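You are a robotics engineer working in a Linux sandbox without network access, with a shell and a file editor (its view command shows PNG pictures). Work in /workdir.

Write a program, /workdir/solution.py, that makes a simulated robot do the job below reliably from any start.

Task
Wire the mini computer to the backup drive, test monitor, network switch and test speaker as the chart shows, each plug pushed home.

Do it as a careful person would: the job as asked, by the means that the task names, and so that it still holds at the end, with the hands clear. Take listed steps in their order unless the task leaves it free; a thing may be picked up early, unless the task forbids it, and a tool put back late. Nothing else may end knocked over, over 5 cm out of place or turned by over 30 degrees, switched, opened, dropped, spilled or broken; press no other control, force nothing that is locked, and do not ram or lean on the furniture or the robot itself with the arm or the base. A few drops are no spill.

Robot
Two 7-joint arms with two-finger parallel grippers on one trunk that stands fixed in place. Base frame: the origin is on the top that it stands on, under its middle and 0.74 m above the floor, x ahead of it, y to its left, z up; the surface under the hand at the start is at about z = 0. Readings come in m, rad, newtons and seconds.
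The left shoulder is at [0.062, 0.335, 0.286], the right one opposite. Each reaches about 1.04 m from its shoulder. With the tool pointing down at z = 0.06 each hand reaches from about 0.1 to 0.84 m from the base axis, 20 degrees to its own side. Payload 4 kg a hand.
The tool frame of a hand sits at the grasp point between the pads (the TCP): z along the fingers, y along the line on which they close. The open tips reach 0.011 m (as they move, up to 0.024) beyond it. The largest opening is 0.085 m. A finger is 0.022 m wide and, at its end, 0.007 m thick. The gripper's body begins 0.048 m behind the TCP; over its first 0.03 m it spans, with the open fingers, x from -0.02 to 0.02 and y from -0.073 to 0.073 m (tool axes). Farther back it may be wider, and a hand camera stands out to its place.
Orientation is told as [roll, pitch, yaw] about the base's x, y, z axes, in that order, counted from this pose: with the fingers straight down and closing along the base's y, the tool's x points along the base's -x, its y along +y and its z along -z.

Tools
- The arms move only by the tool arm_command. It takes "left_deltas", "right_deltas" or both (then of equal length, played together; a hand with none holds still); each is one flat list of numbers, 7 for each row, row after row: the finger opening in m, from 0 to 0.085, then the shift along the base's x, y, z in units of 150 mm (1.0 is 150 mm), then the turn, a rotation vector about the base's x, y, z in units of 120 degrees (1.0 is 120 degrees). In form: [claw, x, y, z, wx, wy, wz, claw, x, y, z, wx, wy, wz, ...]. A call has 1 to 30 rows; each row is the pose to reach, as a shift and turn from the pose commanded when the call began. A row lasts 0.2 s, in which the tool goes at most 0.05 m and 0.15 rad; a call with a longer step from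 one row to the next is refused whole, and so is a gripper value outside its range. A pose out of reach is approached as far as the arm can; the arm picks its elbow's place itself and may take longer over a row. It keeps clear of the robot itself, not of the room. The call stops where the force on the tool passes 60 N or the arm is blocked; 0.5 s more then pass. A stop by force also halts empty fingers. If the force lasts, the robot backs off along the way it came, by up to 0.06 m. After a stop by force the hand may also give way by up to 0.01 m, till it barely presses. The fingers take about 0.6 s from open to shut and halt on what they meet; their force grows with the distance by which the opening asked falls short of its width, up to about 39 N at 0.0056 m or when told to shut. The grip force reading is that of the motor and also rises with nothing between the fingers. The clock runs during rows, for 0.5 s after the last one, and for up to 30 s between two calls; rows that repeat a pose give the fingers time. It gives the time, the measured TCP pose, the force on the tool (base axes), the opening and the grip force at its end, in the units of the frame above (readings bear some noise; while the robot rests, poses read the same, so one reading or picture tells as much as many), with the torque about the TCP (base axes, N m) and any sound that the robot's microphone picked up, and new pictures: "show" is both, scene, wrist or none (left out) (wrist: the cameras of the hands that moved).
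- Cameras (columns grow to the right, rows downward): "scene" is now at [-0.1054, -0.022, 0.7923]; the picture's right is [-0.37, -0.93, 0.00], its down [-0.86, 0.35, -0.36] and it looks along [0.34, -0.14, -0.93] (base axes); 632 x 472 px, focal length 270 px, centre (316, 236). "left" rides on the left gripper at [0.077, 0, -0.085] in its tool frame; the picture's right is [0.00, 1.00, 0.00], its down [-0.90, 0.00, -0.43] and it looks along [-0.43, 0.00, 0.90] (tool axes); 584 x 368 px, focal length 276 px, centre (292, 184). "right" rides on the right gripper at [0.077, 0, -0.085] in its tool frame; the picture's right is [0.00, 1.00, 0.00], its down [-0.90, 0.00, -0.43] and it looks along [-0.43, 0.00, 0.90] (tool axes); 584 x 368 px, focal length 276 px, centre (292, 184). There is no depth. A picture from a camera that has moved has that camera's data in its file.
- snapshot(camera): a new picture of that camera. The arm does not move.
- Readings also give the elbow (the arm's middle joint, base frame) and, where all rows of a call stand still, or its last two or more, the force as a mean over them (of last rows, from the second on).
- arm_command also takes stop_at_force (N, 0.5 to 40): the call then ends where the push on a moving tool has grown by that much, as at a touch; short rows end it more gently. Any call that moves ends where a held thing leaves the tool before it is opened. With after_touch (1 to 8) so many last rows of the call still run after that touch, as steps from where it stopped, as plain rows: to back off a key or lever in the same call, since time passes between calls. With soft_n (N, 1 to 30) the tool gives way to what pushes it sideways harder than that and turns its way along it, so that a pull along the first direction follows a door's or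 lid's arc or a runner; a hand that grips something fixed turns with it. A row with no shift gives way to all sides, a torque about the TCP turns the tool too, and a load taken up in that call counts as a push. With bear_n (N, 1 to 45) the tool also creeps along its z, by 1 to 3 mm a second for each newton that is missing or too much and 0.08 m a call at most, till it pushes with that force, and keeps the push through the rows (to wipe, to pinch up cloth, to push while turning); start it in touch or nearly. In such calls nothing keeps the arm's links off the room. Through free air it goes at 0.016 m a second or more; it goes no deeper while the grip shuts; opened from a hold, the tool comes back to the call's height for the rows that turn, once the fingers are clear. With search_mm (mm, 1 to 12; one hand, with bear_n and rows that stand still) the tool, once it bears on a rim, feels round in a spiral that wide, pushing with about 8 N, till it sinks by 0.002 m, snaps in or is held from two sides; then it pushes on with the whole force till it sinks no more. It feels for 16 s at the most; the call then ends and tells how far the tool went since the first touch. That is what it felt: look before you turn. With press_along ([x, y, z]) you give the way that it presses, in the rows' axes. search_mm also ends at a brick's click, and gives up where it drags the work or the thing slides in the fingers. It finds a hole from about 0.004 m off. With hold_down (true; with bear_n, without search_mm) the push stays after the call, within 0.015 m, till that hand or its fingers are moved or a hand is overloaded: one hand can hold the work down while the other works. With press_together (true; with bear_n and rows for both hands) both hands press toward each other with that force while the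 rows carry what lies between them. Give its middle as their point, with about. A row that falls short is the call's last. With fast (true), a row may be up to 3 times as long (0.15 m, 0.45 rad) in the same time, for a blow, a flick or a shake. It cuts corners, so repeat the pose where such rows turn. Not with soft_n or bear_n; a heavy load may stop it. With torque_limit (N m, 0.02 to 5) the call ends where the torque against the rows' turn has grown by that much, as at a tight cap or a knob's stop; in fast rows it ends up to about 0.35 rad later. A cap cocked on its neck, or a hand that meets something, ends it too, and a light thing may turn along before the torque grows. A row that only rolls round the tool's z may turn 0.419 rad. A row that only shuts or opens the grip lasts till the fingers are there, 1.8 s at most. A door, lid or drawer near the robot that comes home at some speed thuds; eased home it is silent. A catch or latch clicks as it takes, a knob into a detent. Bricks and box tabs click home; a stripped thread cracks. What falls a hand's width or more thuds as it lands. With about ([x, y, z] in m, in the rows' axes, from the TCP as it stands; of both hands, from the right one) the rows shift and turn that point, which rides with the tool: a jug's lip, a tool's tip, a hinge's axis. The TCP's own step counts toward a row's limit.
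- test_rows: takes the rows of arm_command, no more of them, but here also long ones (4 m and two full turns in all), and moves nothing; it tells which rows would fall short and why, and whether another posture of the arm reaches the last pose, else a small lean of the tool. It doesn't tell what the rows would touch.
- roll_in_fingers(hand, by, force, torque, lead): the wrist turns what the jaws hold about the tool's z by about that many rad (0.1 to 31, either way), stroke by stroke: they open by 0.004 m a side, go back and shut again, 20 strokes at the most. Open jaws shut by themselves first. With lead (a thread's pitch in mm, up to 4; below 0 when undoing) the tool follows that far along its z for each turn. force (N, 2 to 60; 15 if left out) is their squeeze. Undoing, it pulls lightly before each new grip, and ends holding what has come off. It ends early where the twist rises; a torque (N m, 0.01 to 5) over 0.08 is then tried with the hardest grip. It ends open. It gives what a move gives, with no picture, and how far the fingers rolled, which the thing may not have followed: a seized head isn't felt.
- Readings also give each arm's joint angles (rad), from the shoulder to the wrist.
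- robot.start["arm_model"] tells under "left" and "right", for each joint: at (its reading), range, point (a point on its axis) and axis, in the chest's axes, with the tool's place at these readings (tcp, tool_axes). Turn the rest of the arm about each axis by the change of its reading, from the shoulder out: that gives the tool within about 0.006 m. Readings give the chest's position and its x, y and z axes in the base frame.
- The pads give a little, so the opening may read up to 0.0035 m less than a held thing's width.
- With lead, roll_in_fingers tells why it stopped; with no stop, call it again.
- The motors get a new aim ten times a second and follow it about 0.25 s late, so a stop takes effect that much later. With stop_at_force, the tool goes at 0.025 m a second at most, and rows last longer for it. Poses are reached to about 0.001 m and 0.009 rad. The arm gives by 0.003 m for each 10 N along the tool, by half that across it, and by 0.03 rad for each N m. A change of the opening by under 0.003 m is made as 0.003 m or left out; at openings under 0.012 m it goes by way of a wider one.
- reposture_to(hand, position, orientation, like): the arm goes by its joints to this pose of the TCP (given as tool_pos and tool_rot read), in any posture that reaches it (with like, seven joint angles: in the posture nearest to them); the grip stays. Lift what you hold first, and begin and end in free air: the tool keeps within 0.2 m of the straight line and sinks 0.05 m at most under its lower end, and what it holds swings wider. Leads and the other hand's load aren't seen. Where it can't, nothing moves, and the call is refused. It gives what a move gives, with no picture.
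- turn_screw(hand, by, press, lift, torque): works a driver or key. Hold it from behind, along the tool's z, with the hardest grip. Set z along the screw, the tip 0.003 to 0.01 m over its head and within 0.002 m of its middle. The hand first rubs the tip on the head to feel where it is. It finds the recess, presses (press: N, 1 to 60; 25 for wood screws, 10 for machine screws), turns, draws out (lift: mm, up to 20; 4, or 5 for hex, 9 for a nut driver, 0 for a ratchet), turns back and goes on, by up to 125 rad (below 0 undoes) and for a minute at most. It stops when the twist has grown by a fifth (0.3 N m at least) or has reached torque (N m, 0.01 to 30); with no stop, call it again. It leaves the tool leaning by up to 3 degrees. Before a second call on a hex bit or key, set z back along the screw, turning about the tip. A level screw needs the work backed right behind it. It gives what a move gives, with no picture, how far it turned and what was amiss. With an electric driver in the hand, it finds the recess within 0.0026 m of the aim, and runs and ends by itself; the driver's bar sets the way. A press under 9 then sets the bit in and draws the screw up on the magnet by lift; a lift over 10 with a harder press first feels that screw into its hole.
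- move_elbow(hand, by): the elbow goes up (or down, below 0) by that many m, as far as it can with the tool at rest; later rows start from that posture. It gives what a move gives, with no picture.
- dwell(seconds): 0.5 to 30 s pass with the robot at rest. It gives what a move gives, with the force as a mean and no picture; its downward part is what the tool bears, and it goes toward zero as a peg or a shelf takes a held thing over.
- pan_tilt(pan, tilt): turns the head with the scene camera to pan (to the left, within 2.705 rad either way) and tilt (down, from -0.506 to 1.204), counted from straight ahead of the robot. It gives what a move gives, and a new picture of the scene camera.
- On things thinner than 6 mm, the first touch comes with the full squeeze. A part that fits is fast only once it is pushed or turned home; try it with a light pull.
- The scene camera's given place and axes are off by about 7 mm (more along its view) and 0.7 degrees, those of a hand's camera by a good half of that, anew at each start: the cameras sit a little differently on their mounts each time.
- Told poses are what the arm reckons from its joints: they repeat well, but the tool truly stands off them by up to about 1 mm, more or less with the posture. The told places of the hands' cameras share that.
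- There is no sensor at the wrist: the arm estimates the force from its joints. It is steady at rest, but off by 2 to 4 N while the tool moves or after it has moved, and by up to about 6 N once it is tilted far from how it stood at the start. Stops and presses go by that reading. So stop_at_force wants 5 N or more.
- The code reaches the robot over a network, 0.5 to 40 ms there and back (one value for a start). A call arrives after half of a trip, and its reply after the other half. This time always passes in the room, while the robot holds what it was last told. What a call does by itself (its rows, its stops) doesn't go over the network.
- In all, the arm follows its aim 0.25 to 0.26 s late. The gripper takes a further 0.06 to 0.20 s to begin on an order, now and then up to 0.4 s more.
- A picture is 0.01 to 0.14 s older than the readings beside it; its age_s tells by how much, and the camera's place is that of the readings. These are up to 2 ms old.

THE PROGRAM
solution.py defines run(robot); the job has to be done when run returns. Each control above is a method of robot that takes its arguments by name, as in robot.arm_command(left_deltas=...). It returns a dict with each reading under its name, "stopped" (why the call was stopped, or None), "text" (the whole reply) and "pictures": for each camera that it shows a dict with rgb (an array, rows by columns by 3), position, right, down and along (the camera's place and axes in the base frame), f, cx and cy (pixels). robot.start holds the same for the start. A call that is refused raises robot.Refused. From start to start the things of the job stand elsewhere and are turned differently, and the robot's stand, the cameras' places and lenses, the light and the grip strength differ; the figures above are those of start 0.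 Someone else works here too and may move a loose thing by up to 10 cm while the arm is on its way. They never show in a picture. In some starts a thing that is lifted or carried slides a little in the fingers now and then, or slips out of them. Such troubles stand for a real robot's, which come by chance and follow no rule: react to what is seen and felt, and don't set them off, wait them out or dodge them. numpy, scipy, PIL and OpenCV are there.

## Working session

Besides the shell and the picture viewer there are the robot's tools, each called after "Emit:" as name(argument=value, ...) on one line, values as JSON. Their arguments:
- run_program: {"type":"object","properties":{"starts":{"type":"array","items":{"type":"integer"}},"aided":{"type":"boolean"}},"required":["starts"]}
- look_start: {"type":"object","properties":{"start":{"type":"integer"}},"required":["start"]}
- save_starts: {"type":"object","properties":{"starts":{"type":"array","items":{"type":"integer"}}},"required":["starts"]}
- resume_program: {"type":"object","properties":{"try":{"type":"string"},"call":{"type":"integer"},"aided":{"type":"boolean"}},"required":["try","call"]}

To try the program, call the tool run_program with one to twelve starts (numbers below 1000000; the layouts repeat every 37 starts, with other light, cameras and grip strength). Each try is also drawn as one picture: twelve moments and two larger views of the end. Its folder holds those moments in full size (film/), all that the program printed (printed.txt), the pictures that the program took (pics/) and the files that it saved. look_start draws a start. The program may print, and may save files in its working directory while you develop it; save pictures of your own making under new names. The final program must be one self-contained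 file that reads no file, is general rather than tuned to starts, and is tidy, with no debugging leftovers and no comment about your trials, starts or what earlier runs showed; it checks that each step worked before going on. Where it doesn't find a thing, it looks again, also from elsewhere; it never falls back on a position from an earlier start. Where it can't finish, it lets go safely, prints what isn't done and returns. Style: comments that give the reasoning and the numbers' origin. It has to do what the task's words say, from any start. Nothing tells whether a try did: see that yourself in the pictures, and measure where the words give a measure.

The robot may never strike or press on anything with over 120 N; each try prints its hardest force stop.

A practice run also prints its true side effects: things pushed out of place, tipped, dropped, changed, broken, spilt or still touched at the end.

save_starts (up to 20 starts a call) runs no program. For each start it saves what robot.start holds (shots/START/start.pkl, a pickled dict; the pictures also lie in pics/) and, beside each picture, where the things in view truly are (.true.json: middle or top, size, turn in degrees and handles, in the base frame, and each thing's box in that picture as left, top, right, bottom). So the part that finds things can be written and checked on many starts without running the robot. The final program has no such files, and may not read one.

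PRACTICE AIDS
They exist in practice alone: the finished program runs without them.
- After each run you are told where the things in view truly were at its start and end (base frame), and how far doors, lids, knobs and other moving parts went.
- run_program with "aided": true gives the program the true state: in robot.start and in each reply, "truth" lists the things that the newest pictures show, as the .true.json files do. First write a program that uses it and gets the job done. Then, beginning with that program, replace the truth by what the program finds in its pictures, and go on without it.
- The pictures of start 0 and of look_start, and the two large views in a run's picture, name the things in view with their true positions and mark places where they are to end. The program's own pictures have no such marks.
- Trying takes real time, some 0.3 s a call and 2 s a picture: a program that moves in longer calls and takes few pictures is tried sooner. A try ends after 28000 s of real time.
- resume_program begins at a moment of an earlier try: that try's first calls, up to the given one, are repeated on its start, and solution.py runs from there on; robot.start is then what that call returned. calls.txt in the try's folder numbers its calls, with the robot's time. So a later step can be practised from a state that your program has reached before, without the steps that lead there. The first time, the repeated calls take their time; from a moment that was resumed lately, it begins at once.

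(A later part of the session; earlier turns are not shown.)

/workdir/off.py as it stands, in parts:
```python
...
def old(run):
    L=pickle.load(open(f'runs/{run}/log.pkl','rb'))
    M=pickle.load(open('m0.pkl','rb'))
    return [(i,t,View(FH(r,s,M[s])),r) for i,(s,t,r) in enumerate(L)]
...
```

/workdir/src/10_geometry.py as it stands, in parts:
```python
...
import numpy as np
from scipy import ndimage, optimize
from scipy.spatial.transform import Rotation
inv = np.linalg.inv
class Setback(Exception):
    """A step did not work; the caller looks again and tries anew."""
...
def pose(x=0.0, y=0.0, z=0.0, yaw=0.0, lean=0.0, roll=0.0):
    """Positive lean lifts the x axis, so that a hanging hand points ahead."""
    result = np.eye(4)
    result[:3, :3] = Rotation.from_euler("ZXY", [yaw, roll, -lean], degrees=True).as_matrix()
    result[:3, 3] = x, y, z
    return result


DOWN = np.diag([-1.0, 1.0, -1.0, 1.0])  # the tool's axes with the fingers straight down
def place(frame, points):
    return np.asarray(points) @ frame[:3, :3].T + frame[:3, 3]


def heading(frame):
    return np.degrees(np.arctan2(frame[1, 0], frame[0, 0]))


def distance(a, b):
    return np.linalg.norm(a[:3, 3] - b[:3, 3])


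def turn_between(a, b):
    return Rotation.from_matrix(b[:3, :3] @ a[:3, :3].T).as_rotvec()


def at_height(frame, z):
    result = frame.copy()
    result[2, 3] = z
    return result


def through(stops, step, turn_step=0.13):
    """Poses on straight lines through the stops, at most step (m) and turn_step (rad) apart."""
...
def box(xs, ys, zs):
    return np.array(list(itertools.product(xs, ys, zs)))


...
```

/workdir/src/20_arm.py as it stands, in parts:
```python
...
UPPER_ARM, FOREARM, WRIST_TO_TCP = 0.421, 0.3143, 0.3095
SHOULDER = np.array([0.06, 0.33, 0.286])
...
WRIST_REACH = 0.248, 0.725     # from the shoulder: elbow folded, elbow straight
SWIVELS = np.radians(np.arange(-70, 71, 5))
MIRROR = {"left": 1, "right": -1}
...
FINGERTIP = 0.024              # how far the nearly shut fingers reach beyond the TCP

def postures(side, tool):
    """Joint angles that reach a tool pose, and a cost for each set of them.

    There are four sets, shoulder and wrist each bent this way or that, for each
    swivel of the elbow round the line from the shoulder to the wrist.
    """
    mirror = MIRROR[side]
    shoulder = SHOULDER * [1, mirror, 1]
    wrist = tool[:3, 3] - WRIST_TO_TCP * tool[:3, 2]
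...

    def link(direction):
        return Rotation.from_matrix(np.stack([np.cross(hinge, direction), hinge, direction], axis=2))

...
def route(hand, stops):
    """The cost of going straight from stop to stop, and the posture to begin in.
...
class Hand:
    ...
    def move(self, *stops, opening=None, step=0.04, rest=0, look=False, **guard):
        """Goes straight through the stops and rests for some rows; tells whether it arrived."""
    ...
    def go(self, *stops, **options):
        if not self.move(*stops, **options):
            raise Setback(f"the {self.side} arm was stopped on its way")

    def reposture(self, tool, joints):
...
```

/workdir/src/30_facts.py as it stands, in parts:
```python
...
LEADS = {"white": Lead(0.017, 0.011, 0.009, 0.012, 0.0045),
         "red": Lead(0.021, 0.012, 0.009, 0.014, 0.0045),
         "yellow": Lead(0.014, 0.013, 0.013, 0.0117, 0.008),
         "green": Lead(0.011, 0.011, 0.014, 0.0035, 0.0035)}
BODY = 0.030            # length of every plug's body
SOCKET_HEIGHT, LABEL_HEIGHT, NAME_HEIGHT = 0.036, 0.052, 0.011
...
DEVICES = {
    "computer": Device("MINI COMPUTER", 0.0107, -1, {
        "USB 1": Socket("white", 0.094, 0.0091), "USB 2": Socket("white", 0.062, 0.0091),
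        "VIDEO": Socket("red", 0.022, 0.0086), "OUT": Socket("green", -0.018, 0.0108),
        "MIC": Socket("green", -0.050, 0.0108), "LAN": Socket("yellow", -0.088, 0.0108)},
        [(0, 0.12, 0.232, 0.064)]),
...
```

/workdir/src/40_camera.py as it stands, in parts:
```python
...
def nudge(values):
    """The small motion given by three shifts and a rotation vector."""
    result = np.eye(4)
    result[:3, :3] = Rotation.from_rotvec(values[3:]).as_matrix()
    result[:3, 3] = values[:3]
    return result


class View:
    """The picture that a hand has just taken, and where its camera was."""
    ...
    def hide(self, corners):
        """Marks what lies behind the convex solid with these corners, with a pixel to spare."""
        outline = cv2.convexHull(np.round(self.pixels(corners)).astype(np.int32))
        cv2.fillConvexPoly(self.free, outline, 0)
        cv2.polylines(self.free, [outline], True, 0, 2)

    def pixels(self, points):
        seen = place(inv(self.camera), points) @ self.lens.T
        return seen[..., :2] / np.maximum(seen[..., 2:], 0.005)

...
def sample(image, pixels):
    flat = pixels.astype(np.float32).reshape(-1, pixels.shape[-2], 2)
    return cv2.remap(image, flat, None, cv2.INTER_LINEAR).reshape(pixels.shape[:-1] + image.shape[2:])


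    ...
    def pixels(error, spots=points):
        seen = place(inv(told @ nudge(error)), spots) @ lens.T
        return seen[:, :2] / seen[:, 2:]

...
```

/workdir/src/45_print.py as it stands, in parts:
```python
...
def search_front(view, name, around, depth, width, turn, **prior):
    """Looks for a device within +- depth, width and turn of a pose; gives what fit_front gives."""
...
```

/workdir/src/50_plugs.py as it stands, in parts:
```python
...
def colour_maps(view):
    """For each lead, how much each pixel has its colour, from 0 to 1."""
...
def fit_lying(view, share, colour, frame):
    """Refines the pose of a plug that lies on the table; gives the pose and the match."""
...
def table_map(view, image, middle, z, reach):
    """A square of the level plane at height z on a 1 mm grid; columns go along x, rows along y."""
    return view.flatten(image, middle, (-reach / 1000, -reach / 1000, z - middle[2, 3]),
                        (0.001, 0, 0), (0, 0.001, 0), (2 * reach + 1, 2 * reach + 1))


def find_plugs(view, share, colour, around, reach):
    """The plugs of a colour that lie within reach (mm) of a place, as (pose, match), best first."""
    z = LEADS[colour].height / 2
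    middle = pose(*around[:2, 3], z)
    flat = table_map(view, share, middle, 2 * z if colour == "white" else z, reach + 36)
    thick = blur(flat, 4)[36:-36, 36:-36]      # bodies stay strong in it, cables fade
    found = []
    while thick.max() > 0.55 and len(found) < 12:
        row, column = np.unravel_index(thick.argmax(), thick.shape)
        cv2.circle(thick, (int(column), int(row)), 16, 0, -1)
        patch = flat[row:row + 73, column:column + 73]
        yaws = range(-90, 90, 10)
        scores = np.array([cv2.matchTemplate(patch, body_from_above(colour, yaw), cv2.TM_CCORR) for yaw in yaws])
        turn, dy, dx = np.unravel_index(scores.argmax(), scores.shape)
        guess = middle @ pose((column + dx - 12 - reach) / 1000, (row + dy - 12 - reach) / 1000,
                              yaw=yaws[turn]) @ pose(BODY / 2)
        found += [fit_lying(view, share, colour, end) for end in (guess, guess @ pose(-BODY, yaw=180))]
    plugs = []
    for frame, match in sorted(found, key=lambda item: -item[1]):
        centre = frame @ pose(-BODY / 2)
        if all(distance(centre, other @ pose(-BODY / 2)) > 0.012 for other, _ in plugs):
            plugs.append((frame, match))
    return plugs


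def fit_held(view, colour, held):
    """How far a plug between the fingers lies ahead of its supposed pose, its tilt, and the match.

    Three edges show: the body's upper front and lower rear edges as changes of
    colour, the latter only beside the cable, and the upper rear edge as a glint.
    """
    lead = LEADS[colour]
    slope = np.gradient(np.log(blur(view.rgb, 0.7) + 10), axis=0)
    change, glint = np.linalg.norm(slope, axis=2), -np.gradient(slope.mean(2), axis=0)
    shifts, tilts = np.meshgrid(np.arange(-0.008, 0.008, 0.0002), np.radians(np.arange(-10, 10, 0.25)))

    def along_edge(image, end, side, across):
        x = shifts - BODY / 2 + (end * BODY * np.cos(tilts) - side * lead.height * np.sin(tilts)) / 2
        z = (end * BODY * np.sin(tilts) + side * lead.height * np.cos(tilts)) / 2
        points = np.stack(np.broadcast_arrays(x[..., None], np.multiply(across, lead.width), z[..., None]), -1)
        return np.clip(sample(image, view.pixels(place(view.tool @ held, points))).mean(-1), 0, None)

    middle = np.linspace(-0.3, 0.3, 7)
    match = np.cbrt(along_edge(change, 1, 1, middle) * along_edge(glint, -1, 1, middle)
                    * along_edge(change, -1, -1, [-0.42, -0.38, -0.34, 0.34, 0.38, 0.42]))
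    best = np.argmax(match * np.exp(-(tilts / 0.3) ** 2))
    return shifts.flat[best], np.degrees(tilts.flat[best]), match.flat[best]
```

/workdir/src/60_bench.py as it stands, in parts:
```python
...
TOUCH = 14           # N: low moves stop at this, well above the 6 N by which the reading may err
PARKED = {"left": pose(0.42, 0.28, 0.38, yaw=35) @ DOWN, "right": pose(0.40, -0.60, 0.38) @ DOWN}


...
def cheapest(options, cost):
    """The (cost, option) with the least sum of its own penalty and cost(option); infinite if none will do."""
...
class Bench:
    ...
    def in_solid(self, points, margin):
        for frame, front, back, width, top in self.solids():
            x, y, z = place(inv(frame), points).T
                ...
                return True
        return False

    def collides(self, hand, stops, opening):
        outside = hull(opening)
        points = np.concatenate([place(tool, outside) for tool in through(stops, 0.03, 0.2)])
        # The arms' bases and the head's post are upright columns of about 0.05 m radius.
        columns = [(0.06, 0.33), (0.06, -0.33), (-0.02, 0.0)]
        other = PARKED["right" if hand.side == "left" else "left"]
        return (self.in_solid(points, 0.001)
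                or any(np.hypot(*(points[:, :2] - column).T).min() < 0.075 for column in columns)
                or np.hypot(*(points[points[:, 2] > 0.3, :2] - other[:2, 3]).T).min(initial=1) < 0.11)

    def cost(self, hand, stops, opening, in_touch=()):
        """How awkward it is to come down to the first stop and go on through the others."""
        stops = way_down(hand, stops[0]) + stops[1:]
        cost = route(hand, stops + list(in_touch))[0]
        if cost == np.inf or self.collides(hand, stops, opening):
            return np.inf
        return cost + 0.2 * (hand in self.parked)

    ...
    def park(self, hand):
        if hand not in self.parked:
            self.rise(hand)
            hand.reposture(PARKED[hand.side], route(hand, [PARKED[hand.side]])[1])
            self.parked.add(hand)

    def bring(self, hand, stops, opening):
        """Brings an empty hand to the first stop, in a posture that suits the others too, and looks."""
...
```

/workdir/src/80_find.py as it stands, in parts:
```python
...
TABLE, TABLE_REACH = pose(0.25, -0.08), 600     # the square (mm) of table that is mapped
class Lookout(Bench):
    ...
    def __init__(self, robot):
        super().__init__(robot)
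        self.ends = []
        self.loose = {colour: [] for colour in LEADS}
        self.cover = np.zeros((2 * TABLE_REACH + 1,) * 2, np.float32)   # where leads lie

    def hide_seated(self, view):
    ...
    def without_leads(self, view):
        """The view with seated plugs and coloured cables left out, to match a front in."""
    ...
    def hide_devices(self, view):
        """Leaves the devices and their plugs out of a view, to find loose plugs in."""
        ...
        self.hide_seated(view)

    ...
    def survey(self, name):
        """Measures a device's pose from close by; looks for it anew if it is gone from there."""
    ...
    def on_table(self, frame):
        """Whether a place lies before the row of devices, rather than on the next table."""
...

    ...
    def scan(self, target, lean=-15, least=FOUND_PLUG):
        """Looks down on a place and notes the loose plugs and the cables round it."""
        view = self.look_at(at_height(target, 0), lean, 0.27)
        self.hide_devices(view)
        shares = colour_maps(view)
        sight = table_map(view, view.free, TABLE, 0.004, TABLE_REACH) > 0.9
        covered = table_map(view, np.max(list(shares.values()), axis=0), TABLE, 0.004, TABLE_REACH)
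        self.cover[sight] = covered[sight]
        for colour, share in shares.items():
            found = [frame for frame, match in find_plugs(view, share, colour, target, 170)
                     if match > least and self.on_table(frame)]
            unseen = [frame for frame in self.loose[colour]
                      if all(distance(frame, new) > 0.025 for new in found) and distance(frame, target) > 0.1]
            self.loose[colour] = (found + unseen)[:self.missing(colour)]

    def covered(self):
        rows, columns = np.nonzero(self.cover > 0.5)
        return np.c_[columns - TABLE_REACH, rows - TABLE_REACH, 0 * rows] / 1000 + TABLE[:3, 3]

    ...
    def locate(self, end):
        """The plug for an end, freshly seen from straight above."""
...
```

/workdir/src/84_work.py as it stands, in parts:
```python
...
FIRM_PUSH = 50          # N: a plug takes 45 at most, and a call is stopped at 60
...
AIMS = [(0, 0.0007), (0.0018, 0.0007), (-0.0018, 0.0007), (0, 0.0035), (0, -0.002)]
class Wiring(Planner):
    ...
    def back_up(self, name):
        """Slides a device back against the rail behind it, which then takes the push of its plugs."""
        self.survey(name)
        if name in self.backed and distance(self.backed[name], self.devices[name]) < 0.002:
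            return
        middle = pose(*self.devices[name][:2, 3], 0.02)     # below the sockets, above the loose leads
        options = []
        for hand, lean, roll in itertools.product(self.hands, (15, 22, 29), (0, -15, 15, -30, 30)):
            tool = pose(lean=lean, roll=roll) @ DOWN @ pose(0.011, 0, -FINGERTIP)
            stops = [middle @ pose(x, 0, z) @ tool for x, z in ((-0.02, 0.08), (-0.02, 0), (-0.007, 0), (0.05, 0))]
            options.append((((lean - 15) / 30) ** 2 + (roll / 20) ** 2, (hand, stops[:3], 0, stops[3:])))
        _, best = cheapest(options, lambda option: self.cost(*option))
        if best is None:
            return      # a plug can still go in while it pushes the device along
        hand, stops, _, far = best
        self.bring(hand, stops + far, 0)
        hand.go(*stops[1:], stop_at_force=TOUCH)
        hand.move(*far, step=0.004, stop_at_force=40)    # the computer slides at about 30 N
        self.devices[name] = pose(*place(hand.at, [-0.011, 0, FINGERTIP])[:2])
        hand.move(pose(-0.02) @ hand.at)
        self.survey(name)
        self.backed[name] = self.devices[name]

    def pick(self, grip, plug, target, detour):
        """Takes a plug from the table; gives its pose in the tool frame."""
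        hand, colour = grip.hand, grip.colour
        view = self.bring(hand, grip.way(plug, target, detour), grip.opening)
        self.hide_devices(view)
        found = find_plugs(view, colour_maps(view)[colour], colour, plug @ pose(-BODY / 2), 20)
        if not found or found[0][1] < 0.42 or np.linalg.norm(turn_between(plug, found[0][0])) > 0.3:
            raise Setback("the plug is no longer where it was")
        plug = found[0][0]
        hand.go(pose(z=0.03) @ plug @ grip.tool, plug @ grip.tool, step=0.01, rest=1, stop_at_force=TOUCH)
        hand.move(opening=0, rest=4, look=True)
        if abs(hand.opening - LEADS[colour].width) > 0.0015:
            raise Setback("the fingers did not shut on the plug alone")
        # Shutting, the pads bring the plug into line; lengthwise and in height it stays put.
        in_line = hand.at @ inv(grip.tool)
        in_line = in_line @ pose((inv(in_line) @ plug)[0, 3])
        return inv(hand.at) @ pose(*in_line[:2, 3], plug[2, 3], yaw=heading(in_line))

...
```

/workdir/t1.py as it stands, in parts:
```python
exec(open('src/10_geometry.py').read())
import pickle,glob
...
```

View /workdir/v/a.png

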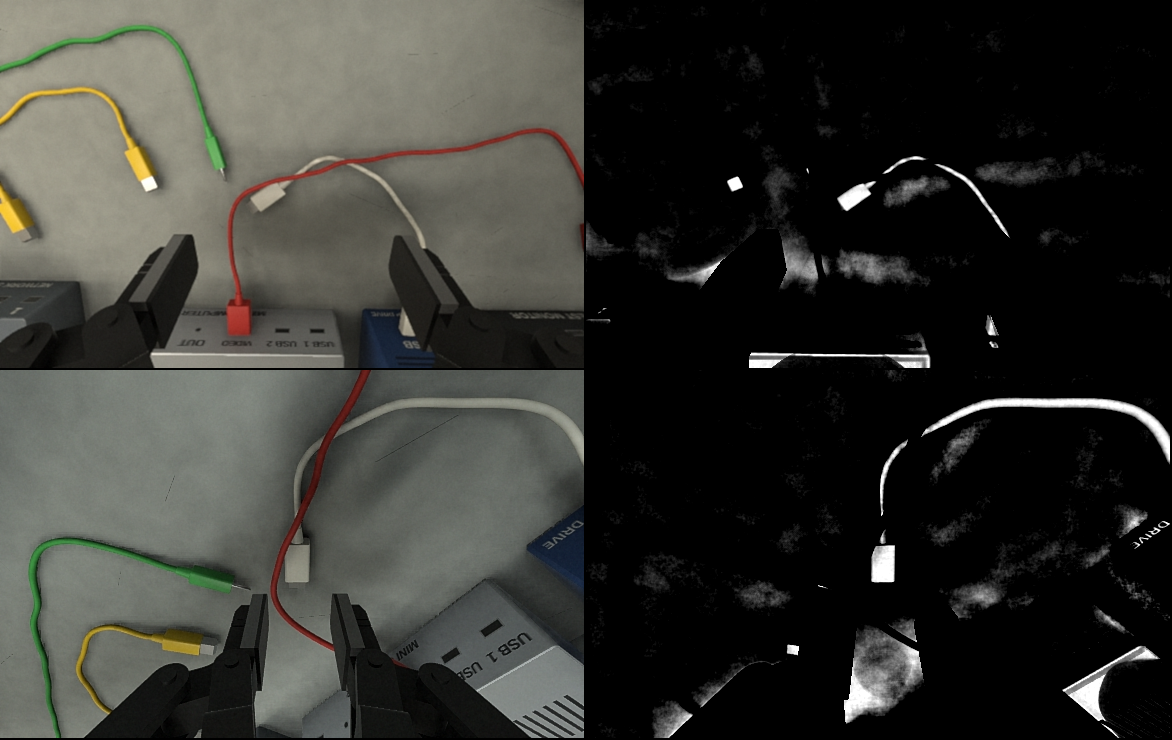

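```bash
cd /workdir; cp -r src src_012; python3 - <<'E'
p='src/50_plugs.py';s=open(p).read()
s=s.replace('''        found += [fit_lying(view, share, colour, end) for end in (guess, guess @ pose(-BODY, yaw=180))]
''','''        ends = [fit_lying(view, share, colour, end) for end in (guess, guess @ pose(-BODY, yaw=180))]
        found.append(max(ends, key=lambda fit: fit[1] + 0.2 * cable_behind(view, share, fit[0])))
''')
s=s.replace('''def find_plugs(''','''def cable_behind(view, share, frame):
    """How much of the first 25 mm behind a plug has its colour: that tells its rear from its tip."""
    spots = box(-BODY - np.linspace(0.004, 0.025, 8), np.linspace(-0.005, 0.005, 11), [0]).reshape(8, 11, 3)
    return sample(share, view.pixels(place(frame, spots))).max(1).mean()


def find_plugs(''')
s=s.replace('''    match = np.cbrt(along_edge(change, 1, 1, middle) * along_edge(glint, -1, 1, middle)
''','''    # The edges are rounded, which puts the glint a little further in.
    match = np.cbrt(along_edge(change, 1, 1, middle) * along_edge(glint, -0.965, 1, middle)
''')
open(p,'w').write(s)

p='src/20_arm.py';s=open(p).read()
a=s.index('def postures');b=s.index('    def link(direction)')
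s=s[:a]+'''def arm_points(side, tool):
    """The shoulder, the elbow at each swivel round the line from there to the wrist, and the wrist."""
    shoulder = SHOULDER * [1, MIRROR[side], 1]
    wrist = tool[:3, 3] - WRIST_TO_TCP * tool[:3, 2]
    reach = np.linalg.norm(wrist - shoulder)
    axis = (wrist - shoulder) / reach
    sideways = np.array([-axis[1], axis[0], 0]) / np.hypot(*axis[:2])
    outward = np.outer(np.cos(SWIVELS), np.cross(axis, sideways)) + np.outer(np.sin(SWIVELS), sideways)
    along = min((UPPER_ARM ** 2 - FOREARM ** 2 + reach ** 2) / (2 * reach), UPPER_ARM)
    return shoulder, shoulder + along * axis + np.sqrt(UPPER_ARM ** 2 - along ** 2) * outward, wrist


def postures(side, tool):
    """Joint angles that reach a tool pose, and a cost for each set of them.

    There are four sets for each swivel: shoulder and wrist each bent this way or that.
    """
    mirror = MIRROR[side]
    shoulder, elbow, wrist = arm_points(side, tool)
    reach = np.linalg.norm(wrist - shoulder)
    spare = min(reach - WRIST_REACH[0], WRIST_REACH[1] - reach)
    if spare < 0:
        return np.zeros((1, 7)), np.array([np.inf])
    upper, fore = (elbow - shoulder) / UPPER_ARM, (wrist - elbow) / FOREARM
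    hinge = np.cross(upper, fore)
    hinge /= np.linalg.norm(hinge, axis=1)[:, None]

'''+s[b:]
open(p,'w').write(s)

p='src/60_bench.py';s=open(p).read()
s=s.replace('''pose(0.40, -0.60, 0.38) @ DOWN}
''','''pose(0.12, -0.85, 0.42, yaw=-45) @ DOWN}


@functools.lru_cache(None)
def robot_around(side):
    """Points along the middle of what a working hand must keep off: the bases, the head's post, the parked arm."""
    other = "right" if side == "left" else "left"
    shoulder, elbows, wrist = arm_points(other, PARKED[other])
    lines = [((x, y, 0), (x, y, top)) for x, y, top in ((0.06, 0.33, 0.29), (0.06, -0.33, 0.29), (-0.02, 0, 0.8))]
    lines += itertools.pairwise([shoulder, elbows[len(elbows) // 2], wrist, PARKED[other][:3, 3]])
    return spatial.KDTree(np.concatenate([np.linspace(a, b, 30) for a, b in lines]))
''')
a=s.index("        # The arms' bases and the head's post");b=s.index('    def cost(self')
s=s[:a]+'''        # The robot's parts are about 0.05 m in radius.
        return self.in_solid(points, 0.001) or robot_around(hand.side).query(points, distance_upper_bound=0.065)[0].min() < 1

'''+s[b:]
s=s.replace('''            hand.reposture(PARKED[hand.side], route(hand, [PARKED[hand.side]])[1])
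''','''            hand.reposture(PARKED[hand.side], route(hand, [PARKED[hand.side]])[1])
''')
open(p,'w').write(s)
p='src/10_geometry.py';s=open(p).read()
s=s.replace('import ndimage, optimize','import ndimage, optimize, spatial')
open(p,'w').write(s)

p='src/80_find.py';s=open(p).read()
s=s.replace('''        self.cover = np.zeros((2 * TABLE_REACH + 1,) * 2, np.float32)   # where leads lie
''','''        self.cover = {colour: np.zeros((2 * TABLE_REACH + 1,) * 2, bool) for colour in LEADS}   # where leads lie
''')
s=s.replace('''        covered = table_map(view, np.max(list(shares.values()), axis=0), TABLE, 0.004, TABLE_REACH)
        self.cover[sight] = covered[sight]
        for colour, share in shares.items():
''','''        for colour, share in shares.items():
            self.cover[colour][sight] = table_map(view, share, TABLE, 0.004, TABLE_REACH)[sight] > 0.6
''')
s=s.replace('''    def covered(self):
        rows, columns = np.nonzero(self.cover > 0.5)
''','''    def covered(self, colours):
        """The table points, 1 mm apart, on which these leads lie."""
        rows, columns = np.nonzero(np.any([self.cover[colour] for colour in colours], axis=0))
''')
open(p,'w').write(s)
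E
cat > src/70_grip.py <<'E'
# ----------------------------------------------------------- ways to hold a plug
CARRY_HEIGHT = 0.075    # of a carried plug: the fingertips pass over plugs that are in their sockets
HOVER = 0.06            # from this far above its grip a hand sees a plug clear of its fingers
APPROACH = 0.015        # from this far before the socket, it shows between the fingers


def on_socket(frame):
    """Whether a plug's pose is at the height of the sockets rather than on the table."""
    return frame[2, 3] > SOCKET_HEIGHT / 2


class Grip(collections.namedtuple("Grip", "hand colour lean back clearance gap")):
    """The pads' middle is back from the body's front; the fingertips keep a clearance to the table
    and come down a gap away from the body."""

    @property
    def tool(self):
        """The tool's pose in the plug's frame."""
        lean = np.radians(self.lean)
        # The fingertips are 22 mm wide, with corners rounded by 4 mm.
        below_axis = LEADS[self.colour].height / 2 - self.clearance - 0.007 * abs(np.sin(lean))
        return pose(-self.back, lean=self.lean) @ DOWN @ pose(z=below_axis / np.cos(lean) - FINGERTIP)

    @property
    def opening(self):
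        return LEADS[self.colour].width + 2 * self.gap

    def crowding(self, plug, covered):
        """How many cables' worth of the covered table points (1 mm apart) lie in the fingers' way."""
        x, y, _ = place(inv(plug), covered).T
        aside = np.abs(y) - LEADS[self.colour].width / 2
        swept = (np.abs(x + self.back) < 0.013) & (aside > 0.002) & (aside < self.gap + 0.009)
        # High fingertips pass over cables that lie on the table, but not over hanging ones.
        return swept.sum() / 50 * (0.3 if self.clearance > 0.004 else 1)


def grips(hand, colour, for_push):
    """The grips worth trying, each with a penalty for how far it is from the best one."""
    if for_push:    # the pads reach below the plug's axis, and stay behind the body's front
        choices = range(-10, 31, 5), (0.020, 0.025, 0.015), (0.001,)
    else:
        choices = range(-40, 41, 10), (0.015, 0.024, 0.006), (0.001, 0.0052)
    for lean, back, clearance, gap in itertools.product(*choices, (0.007, 0.0035)):
        penalty = ((lean - 7) / 22) ** 2 + 0.3 * (back != choices[1][0]) + 0.5 * (clearance > 0.001)
        yield penalty + 0.3 * (gap < 0.007), Grip(hand, colour, lean, back, clearance, gap)


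class Leg(collections.namedtuple("Leg", "grip start target detour")):
    """A plug's way from one pose to another in one grip; the detour keeps it off the devices."""

    @property
    def way(self):
        """The plug's stops: it leaves backwards, as it may touch a device, and enters a socket straight."""
        out = pose(-LEADS[self.grip.colour].tip - APPROACH)
        first = [self.start, self.start @ out] if on_socket(self.start) else [self.start]
        last = [self.target @ out, self.target] if on_socket(self.target) else [self.target]
        high = [at_height(first[-1] @ pose(-0.012), CARRY_HEIGHT), at_height(last[0], CARRY_HEIGHT)]
        if self.detour:
            high[1:1] = [pose(-self.detour) @ frame for frame in high]
        return first + high + last


def tool_stops(legs):
    """The tool's stops from above the plug to the end of the last leg."""
    stops = [frame @ leg.grip.tool for leg in legs for frame in leg.way]
    return [pose(z=HOVER) @ stops[0], *stops]


E
cat > src/82_plan.py <<'E'
# ------------------------------------------------------------------ planning
class Planner(Lookout):
    """Chooses the next plug, and the hand, the grips and the way for it."""

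    def __init__(self, robot):
        super().__init__(robot)
        self.failed = collections.defaultdict(list)     # for each end, the plans that came to nothing

    def other_end(self, end):
        return next(other for other in self.ends if other.colour == end.colour and other != end)

    def next_end(self, waiting):
        """The end to plug in next. The leads are finished in their order, but one end
        of a later lead goes first if a cable would come to hang over its plug."""
        def buries(end):
            inverse = inv(self.socket(end))
            spots = [place(inverse @ frame, [-BODY / 2, 0, 0]) for colour, frames in self.loose.items()
                     for frame in frames if colour != end.colour]
            return sum(max(0.0, 1 + x / 0.14) for x, y, _ in spots if abs(y) < 0.028)

        return min((end for end in waiting if end.colour == waiting[0].colour or self.other_end(end) in waiting),
                   key=buries)

    def way_cost(self, legs):
        for leg in legs:
            aloft = [frame for frame in leg.way if frame[2, 3] == CARRY_HEIGHT]
            if self.in_solid(np.array([place(frame, [LEADS[leg.grip.colour].tip, 0, 0])
                                       for frame in through(aloft, 0.01)]), 0.005):
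                return np.inf
        return self.cost(legs[0].grip.hand, tool_stops(legs), legs[0].grip.opening)

    def best_leg(self, end, hand, start, targets, covered, onward=()):
        """The cheapest leg to one of the (penalty, target), with its cost and that of the legs that follow."""
        covered = covered[np.hypot(*(covered[:, :2] - start[:2, 3]).T) < 0.06]
        options = []
        for penalty, grip in grips(hand, end.colour, not onward):
            # What has failed counts against a grip, so that the next try differs.
            penalty += 4 * grip.crowding(start, covered) + sum(
                (legs[0].grip.back == grip.back) + 0.5 * (legs[0].grip.gap == grip.gap)
                + 0.5 * (legs[0].grip.lean == grip.lean) for legs in self.failed[end] if onward)
            options += [(penalty + extra + 10 * detour, Leg(grip, start, target, detour))
                        for extra, target in targets for detour in (0, 0.04)]
        known = {}

        def cost(leg):
            key = leg.grip.lean, leg.grip.back, id(leg.target), leg.detour    # the rest hardly changes the reach
            if key not in known:
                known[key] = self.way_cost([leg, *onward])
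            return known[key]

        return cheapest(options, cost)

    def spots(self, end, plug):
        """Places to set a plug down on that do not stretch its lead, with a penalty for each."""
        colour, socket = end.colour, self.socket(end)
        anchor = self.socket(self.other_end(end))
        length = max(distance(anchor, plug), distance(anchor, socket)) + 0.02
        others = self.covered(set(LEADS) - {colour})
        for x, y, yaw in itertools.product(np.arange(0.20, 0.38, 0.025), np.arange(-0.18, 0.181, 0.02),
                                           (0, -30, 30, -60, 60)):
            spot = pose(x, socket[1, 3] + y, LEADS[colour].height / 2, yaw=yaw)
            if (self.on_table(spot) and distance(spot, anchor) < length
                    and not self.in_solid(place(spot, [[0.015, 0, 0], [-BODY, 0, 0]]), 0.012)
                    and all(distance(spot, other) > 0.06 for other in self.loose[colour] if other is not plug)):
                yield (5 * (distance(spot, plug) + distance(spot, socket)) + (yaw / 60) ** 2
                       + 3 * cables_under(spot, others) + 2 * sum(
                           distance(spot, legs[0].target) < 0.03 for legs in self.failed[end])), spot

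    def plan(self, end, plug):
        """The legs that take a plug to its socket.

        One leg does where the plug lies flat and an arm can push it home in the grip that
        it picks it up with. Else the plug is set down at a free spot and gripped anew.
        """
        covered = self.covered(LEADS)
        # The audio plug is round, so the hand may lean sideways about it.
        rolls = (0, -15, 15, -30, 30) if end.colour == "green" else (0,)
        sockets = [((roll / 20) ** 2, self.socket(end) @ pose(roll=roll)) for roll in rolls]
        doubt = 3 * len(self.failed[end]) + 4 * cables_under(plug, self.covered(set(LEADS) - {end.colour}))
        plans = []
        for hand in () if on_socket(plug) else self.hands:
            cost, leg = self.best_leg(end, hand, plug, sockets, covered)
            plans.append((cost + doubt, [leg]))
        for penalty, spot in sorted(self.spots(end, plug), key=lambda item: item[0]):
            if penalty + 2 > min((cost for cost, _ in plans), default=np.inf) or len(plans) > 7:
                break
            for hand in self.hands:
                second_cost, second = self.best_leg(end, hand, spot, sockets, covered[:0])
                if second is not None:
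                    cost, first = self.best_leg(end, hand, plug, [(0, spot)], covered, [second])
                    if first is not None:
                        plans.append((1 + penalty + cost + second_cost / 2, [first, second]))
        cost, legs = min(plans, key=lambda plan: plan[0], default=(np.inf, None))
        if cost == np.inf:
            raise Setback("no arm can take the plug to its socket")
        return legs


def cables_under(plug, covered):
    """How many cables' worth of covered points lie where they would tilt a plug or come between the fingers."""
    x, y, _ = place(inv(plug), covered).T
    return np.sum((x > -BODY - 0.045) & (x < 0.012) & (np.abs(y) < np.where(x > -BODY - 0.005, 0.016, 0.008))) / 60


E
python3 - <<'E'
p='/workdir/src/84_work.py';s=open(p).read()
a=s.index('    def pick(self')
s=s[:a].replace('''        self.survey(name)
        if name in self.backed and distance(self.backed[name], self.devices[name]) < 0.002:
            return
''','')+'''    def grasp(self, grip, plug):
        """Lowers the open fingers round a plug and shuts them; gives its pose in the tool frame."""
        hand = grip.hand
        hand.go(plug @ grip.tool, step=0.01, rest=1, stop_at_force=TOUCH)
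        hand.move(opening=0, rest=4)
        if abs(hand.opening - LEADS[grip.colour].width) > 0.0015:
            raise Setback("the fingers did not shut on the plug alone")
        # Shutting, the pads bring the plug into line; lengthwise and in height it stays put.
        in_line = hand.at @ inv(grip.tool)
        in_line = in_line @ pose((inv(in_line) @ plug)[0, 3])
        return inv(hand.at) @ pose(*in_line[:2, 3], plug[2, 3], yaw=heading(in_line))

    def pick(self, legs):
        """Takes hold of the plug at the start of its legs, after a last look from just above."""
        grip, plug = legs[0].grip, legs[0].start
        view = self.bring(grip.hand, tool_stops(legs), grip.opening)
        if not on_socket(plug):
            self.hide_devices(view)
            share = colour_maps(view)[grip.colour]
            plug, match = max((fit_lying(view, share, grip.colour, plug @ pose(x)) for x in (0, -0.004, 0.004)),
                              key=lambda fit: fit[1])
            if match < 0.42 or distance(plug, legs[0].start) > 0.012:
                raise Setback("the plug is no longer where it was")
        grip.hand.go(pose(z=0.03) @ plug @ grip.tool, stop_at_force=TOUCH)
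        return self.grasp(grip, plug)

    def carry(self, leg, held):
        """Takes a held plug to just before its socket, or down on to the table."""
        hand = leg.grip.hand
        way = [frame @ inv(held) for frame in leg._replace(start=hand.at @ held).way[1:]]
        hand.go(*way[:-1], step=0.02, rest=2, look=on_socket(leg.target), stop_at_force=TOUCH)
        if not on_socket(leg.target):
            hand.move(pose(z=0.0005) @ way[-1], step=0.01, stop_at_force=8)

    def regrip(self, old, new, spot):
        """Changes the grip on a plug that has been set down, which lets it settle flat.

        Its stiff cable would turn it away, so the pads stay within 2 mm of it.
        """
        hand, colour = new.hand, new.colour
        hand.move(opening=LEADS[colour].width + 0.004, rest=3)
        halfway = new._replace(lean=(old.lean + new.lean) / 2, back=(old.back + new.back) / 2, clearance=0.003)
        hand.go(spot @ halfway.tool, spot @ new.tool, step=0.005, rest=2, look=True, stop_at_force=TOUCH)
        shift, _, _ = fit_held(View(hand), colour, inv(hand.at) @ spot)
        return self.grasp(new, spot @ pose(shift))

    def press(self, hand, held, socket, tip, aim):
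        """Pushes a plug straight in till it snaps home or sticks; gives how deep its tip got."""
        goal = np.array([-tip - 0.002, *aim, 0, 0, 0])
        hand.go(socket @ nudge(goal) @ inv(held), rest=1)
        unloaded = hand.force
        while True:
            # The arm gives by 0.6 mm a newton, so each step adds little more than 3 N.
            goal[0] += 0.002
            moved = hand.move(socket @ nudge(goal) @ inv(held))
            plug = inv(socket) @ hand.at @ held
            depth, force = tip + plug[0, 3], (hand.force - unloaded) @ socket[:3, :3]
            snapped = "snap" in hand.reply["text"]
            if snapped or not moved or -force[0] > (FIRM_PUSH if depth > 0.002 else 18) or depth > tip + 0.004:
                return depth, snapped
            # Under load the hand sinks, drifts and tilts, which would jam the plug. So half of the
            # side force is given way to, at 2.3 N a millimetre, and most of the tilt is taken back.
            goal[1:3] += 0.5 * force[1:] / 2300
            goal[3:] -= 0.7 * turn_between(np.eye(4), plug)

    def insert(self, end, leg, held):
        """Puts the plug that the hand holds before a socket into it."""
        hand, lead, name = leg.grip.hand, LEADS[end.colour], end.device
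        view = View(hand)
        shift, tilt, match = fit_held(view, end.colour, held)
        # The measure scatters by 1 mm and 1 degree; plugs have jammed from a tilt of 5 degrees.
        leeway = 1 + 0.3 * len(self.failed[end])
        if match < 0.04 or abs(shift) > 0.004 * leeway or abs(tilt) > 3.5 * leeway:
            raise Setback("the plug has shifted in the fingers")
        held = held @ pose(shift - BODY / 2, lean=np.sign(tilt) * max(abs(tilt) - 1.5, 0)) @ pose(BODY / 2)
        view = self.without_leads(view)
        view.hide(place(hand.at @ held, box((-BODY - 0.06, lead.tip), (-lead.width / 2, lead.width / 2),
                                            (-lead.height / 2, lead.height / 2))))
        frame, match, _ = search_front(view, name, self.devices[name], 0.004, 0.004, 0,
                                       left=DEVICES[name].sockets[end.label].left, trust=0.03)
        if match < 0.4:
            raise Setback("the socket is no longer where it was")
        socket = frame @ inv(self.devices[name]) @ leg.target
        for aim in AIMS:
            depth, snapped = self.press(hand, held, socket, lead.tip, aim)
            if snapped:
                return
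            self.pull_out(hand, socket, lead.tip)
            if depth > 0.002:
                break
        raise Setback("the plug did not go home")

    @staticmethod
    def pull_out(hand, socket, tip):
        hand.move(hand.at)
        hand.move(socket @ pose(-tip - APPROACH) @ inv(socket) @ hand.told, step=0.004, rest=1)

    def connect(self, end):
        """One try at an end."""
        name, colour = end.device, end.colour
        gap = self.gap(self.survey(name), end)
        if gap < np.inf:    # left half way in by an earlier try
            plug = self.socket(end) @ pose(-gap)
        else:
            if name not in self.backed or distance(self.backed[name], self.devices[name]) > 0.002:
                self.back_up(name)
            plug = self.locate(end)
        legs = self.plan(end, plug)
        hand, held = legs[0].grip.hand, None
        try:
            held = self.pick(legs)
            if on_socket(plug):
                self.pull_out(hand, plug, LEADS[colour].tip)
            for before, leg in zip([None, *legs], legs):
                if before:
                    held = self.regrip(before.grip, leg.grip, leg.start)
                self.carry(leg, held)
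            self.insert(end, leg, held)
            self.seated.append(end)
            self.loose[colour] = [frame for frame in self.loose[colour] if frame is not plug]
        except Setback:
            self.failed[end].append(legs)
            if held is not None and hand.told_opening == 0 and hand.opening > 0.005:
                self.carry(leg._replace(target=legs[0].target if on_socket(plug) else leg.start), held)
            raise
        finally:
            hand.move(hand.at, opening=max(LEADS[colour].width, hand.opening) + 0.008, rest=3)
            hand.move(pose(z=0.05) @ hand.told)


'''
open(p,'w').write(s)
E
cat t8.py | head -40
```

```text
from off import *
import json,time
WIRE={'white':('USB 2','drive','USB'),'red':('VIDEO','monitor','VIDEO'),'yellow':('LAN','switch','3'),'green':('OUT','speaker','IN')}
def sock(D,d,l):return D[d]@pose(0,DEVICES[d].sockets[l].left,SOCKET_HEIGHT)
for k in range(20):
    class R:start=pickle.load(open(f'shots/{k}/start.pkl','rb'))
    T={}
    for f in glob.glob(f'shots/{k}/pics/*.true.json'):
        for t in json.load(open(f))['things']:
            if 'yaw' in t:T[t['name'],tuple(t['centre'])]=t
    rep={'truth':list(T.values())};b=Bench(R)
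    D={d:tdev(rep,d) for d in DEVICES if tdev(rep,d) is not None}
    N={'monitor':.335,'speaker':-.355,'switch':-.212,'drive':.182,'computer':0}
    x=max(f[0,3] for f in D.values());y0=np.median([f[1,3]-N[d] for d,f in D.items()])
    for d,y in N.items():D.setdefault(d,pose(x,y0+y))
    b.devices=D;s=f'{k:2d}';t0=time.time()
    for col,d,l in(('green','speaker','IN'),('yellow','switch','3'),('red','monitor','VIDEO')):
        so=sock(D,d,l);s+=' | %s %.0f %.0f %.0f'%(d[:3],so[0,3]*1000,so[1,3]*1000,heading(so))
        for rolls in([0],[-15,15,-30,30]) if col=='green' else ([0],):
            opts=[(pen+(r/30)**2,(g,r)) for pen,g in grips(b.hands,col,True) if g.gap>.005 and g.clearance<.002 for r in rolls]
            cst,o=cheapest(opts,lambda o:b.cost(o[0].hand,o[0].way(so,so@pose(roll=o[1]),0)[-3:],o[0].opening))
            s+=' '+(f'[{o[0].hand.side[0]}{o[0].lean:3d} b{o[0].back*1000:.0f}{" R%d"%o[1] if o[1] else ""} {cst:.1f}]' if o else '[ NONE ]')
    print(s)
```

```bash
cd /workdir && ls && wc -l src/*.py *.py
```

```text
ba1.py
ba2.py
ba3.py
base.py
build.py
dev.py
dims.py
exp_a.py
exp_b.py
exp_c.py
exp_common.py
exp_survey.py
faces.py
fing.py
fing2.py
fing3.py
fingers.pkl
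harness.py
kin.py
m.py
m0.pkl
noise.py
off.py
out.txt
pics
probes.py
runs
shots
solution.py
src
src_012
start0
t1.py
t10.py
t11.py
t2.py
t3.py
t4.py
t5.py
t6.py
t7.py
t8.py
t9.py
util.py
v
    82 src/10_geometry.py
   146 src/20_arm.py
    40 src/30_facts.py
   117 src/40_camera.py
   126 src/45_print.py
   139 src/50_plugs.py
   126 src/60_bench.py
    68 src/70_grip.py
   131 src/80_find.py
   104 src/82_plan.py
   163 src/84_work.py
    21 ba1.py
    38 ba2.py
    46 ba3.py
    74 base.py
     3 build.py
    15 dev.py
    10 dims.py
    51 exp_a.py
    36 exp_b.py
    19 exp_c.py
    20 exp_common.py
    18 exp_survey.py
    12 faces.py
    44 fing.py
    16 fing2.py
    26 fing3.py
    43 harness.py
    29 kin.py
     9 m.py
    15 noise.py
    29 off.py
    36 probes.py
  1222 solution.py
    27 t1.py
    23 t10.py
    11 t11.py
    15 t2.py
    12 t3.py
    16 t4.py
    23 t5.py
    25 t6.py
    14 t7.py
    23 t8.py
    13 t9.py
    15 util.py
  3291 total
```

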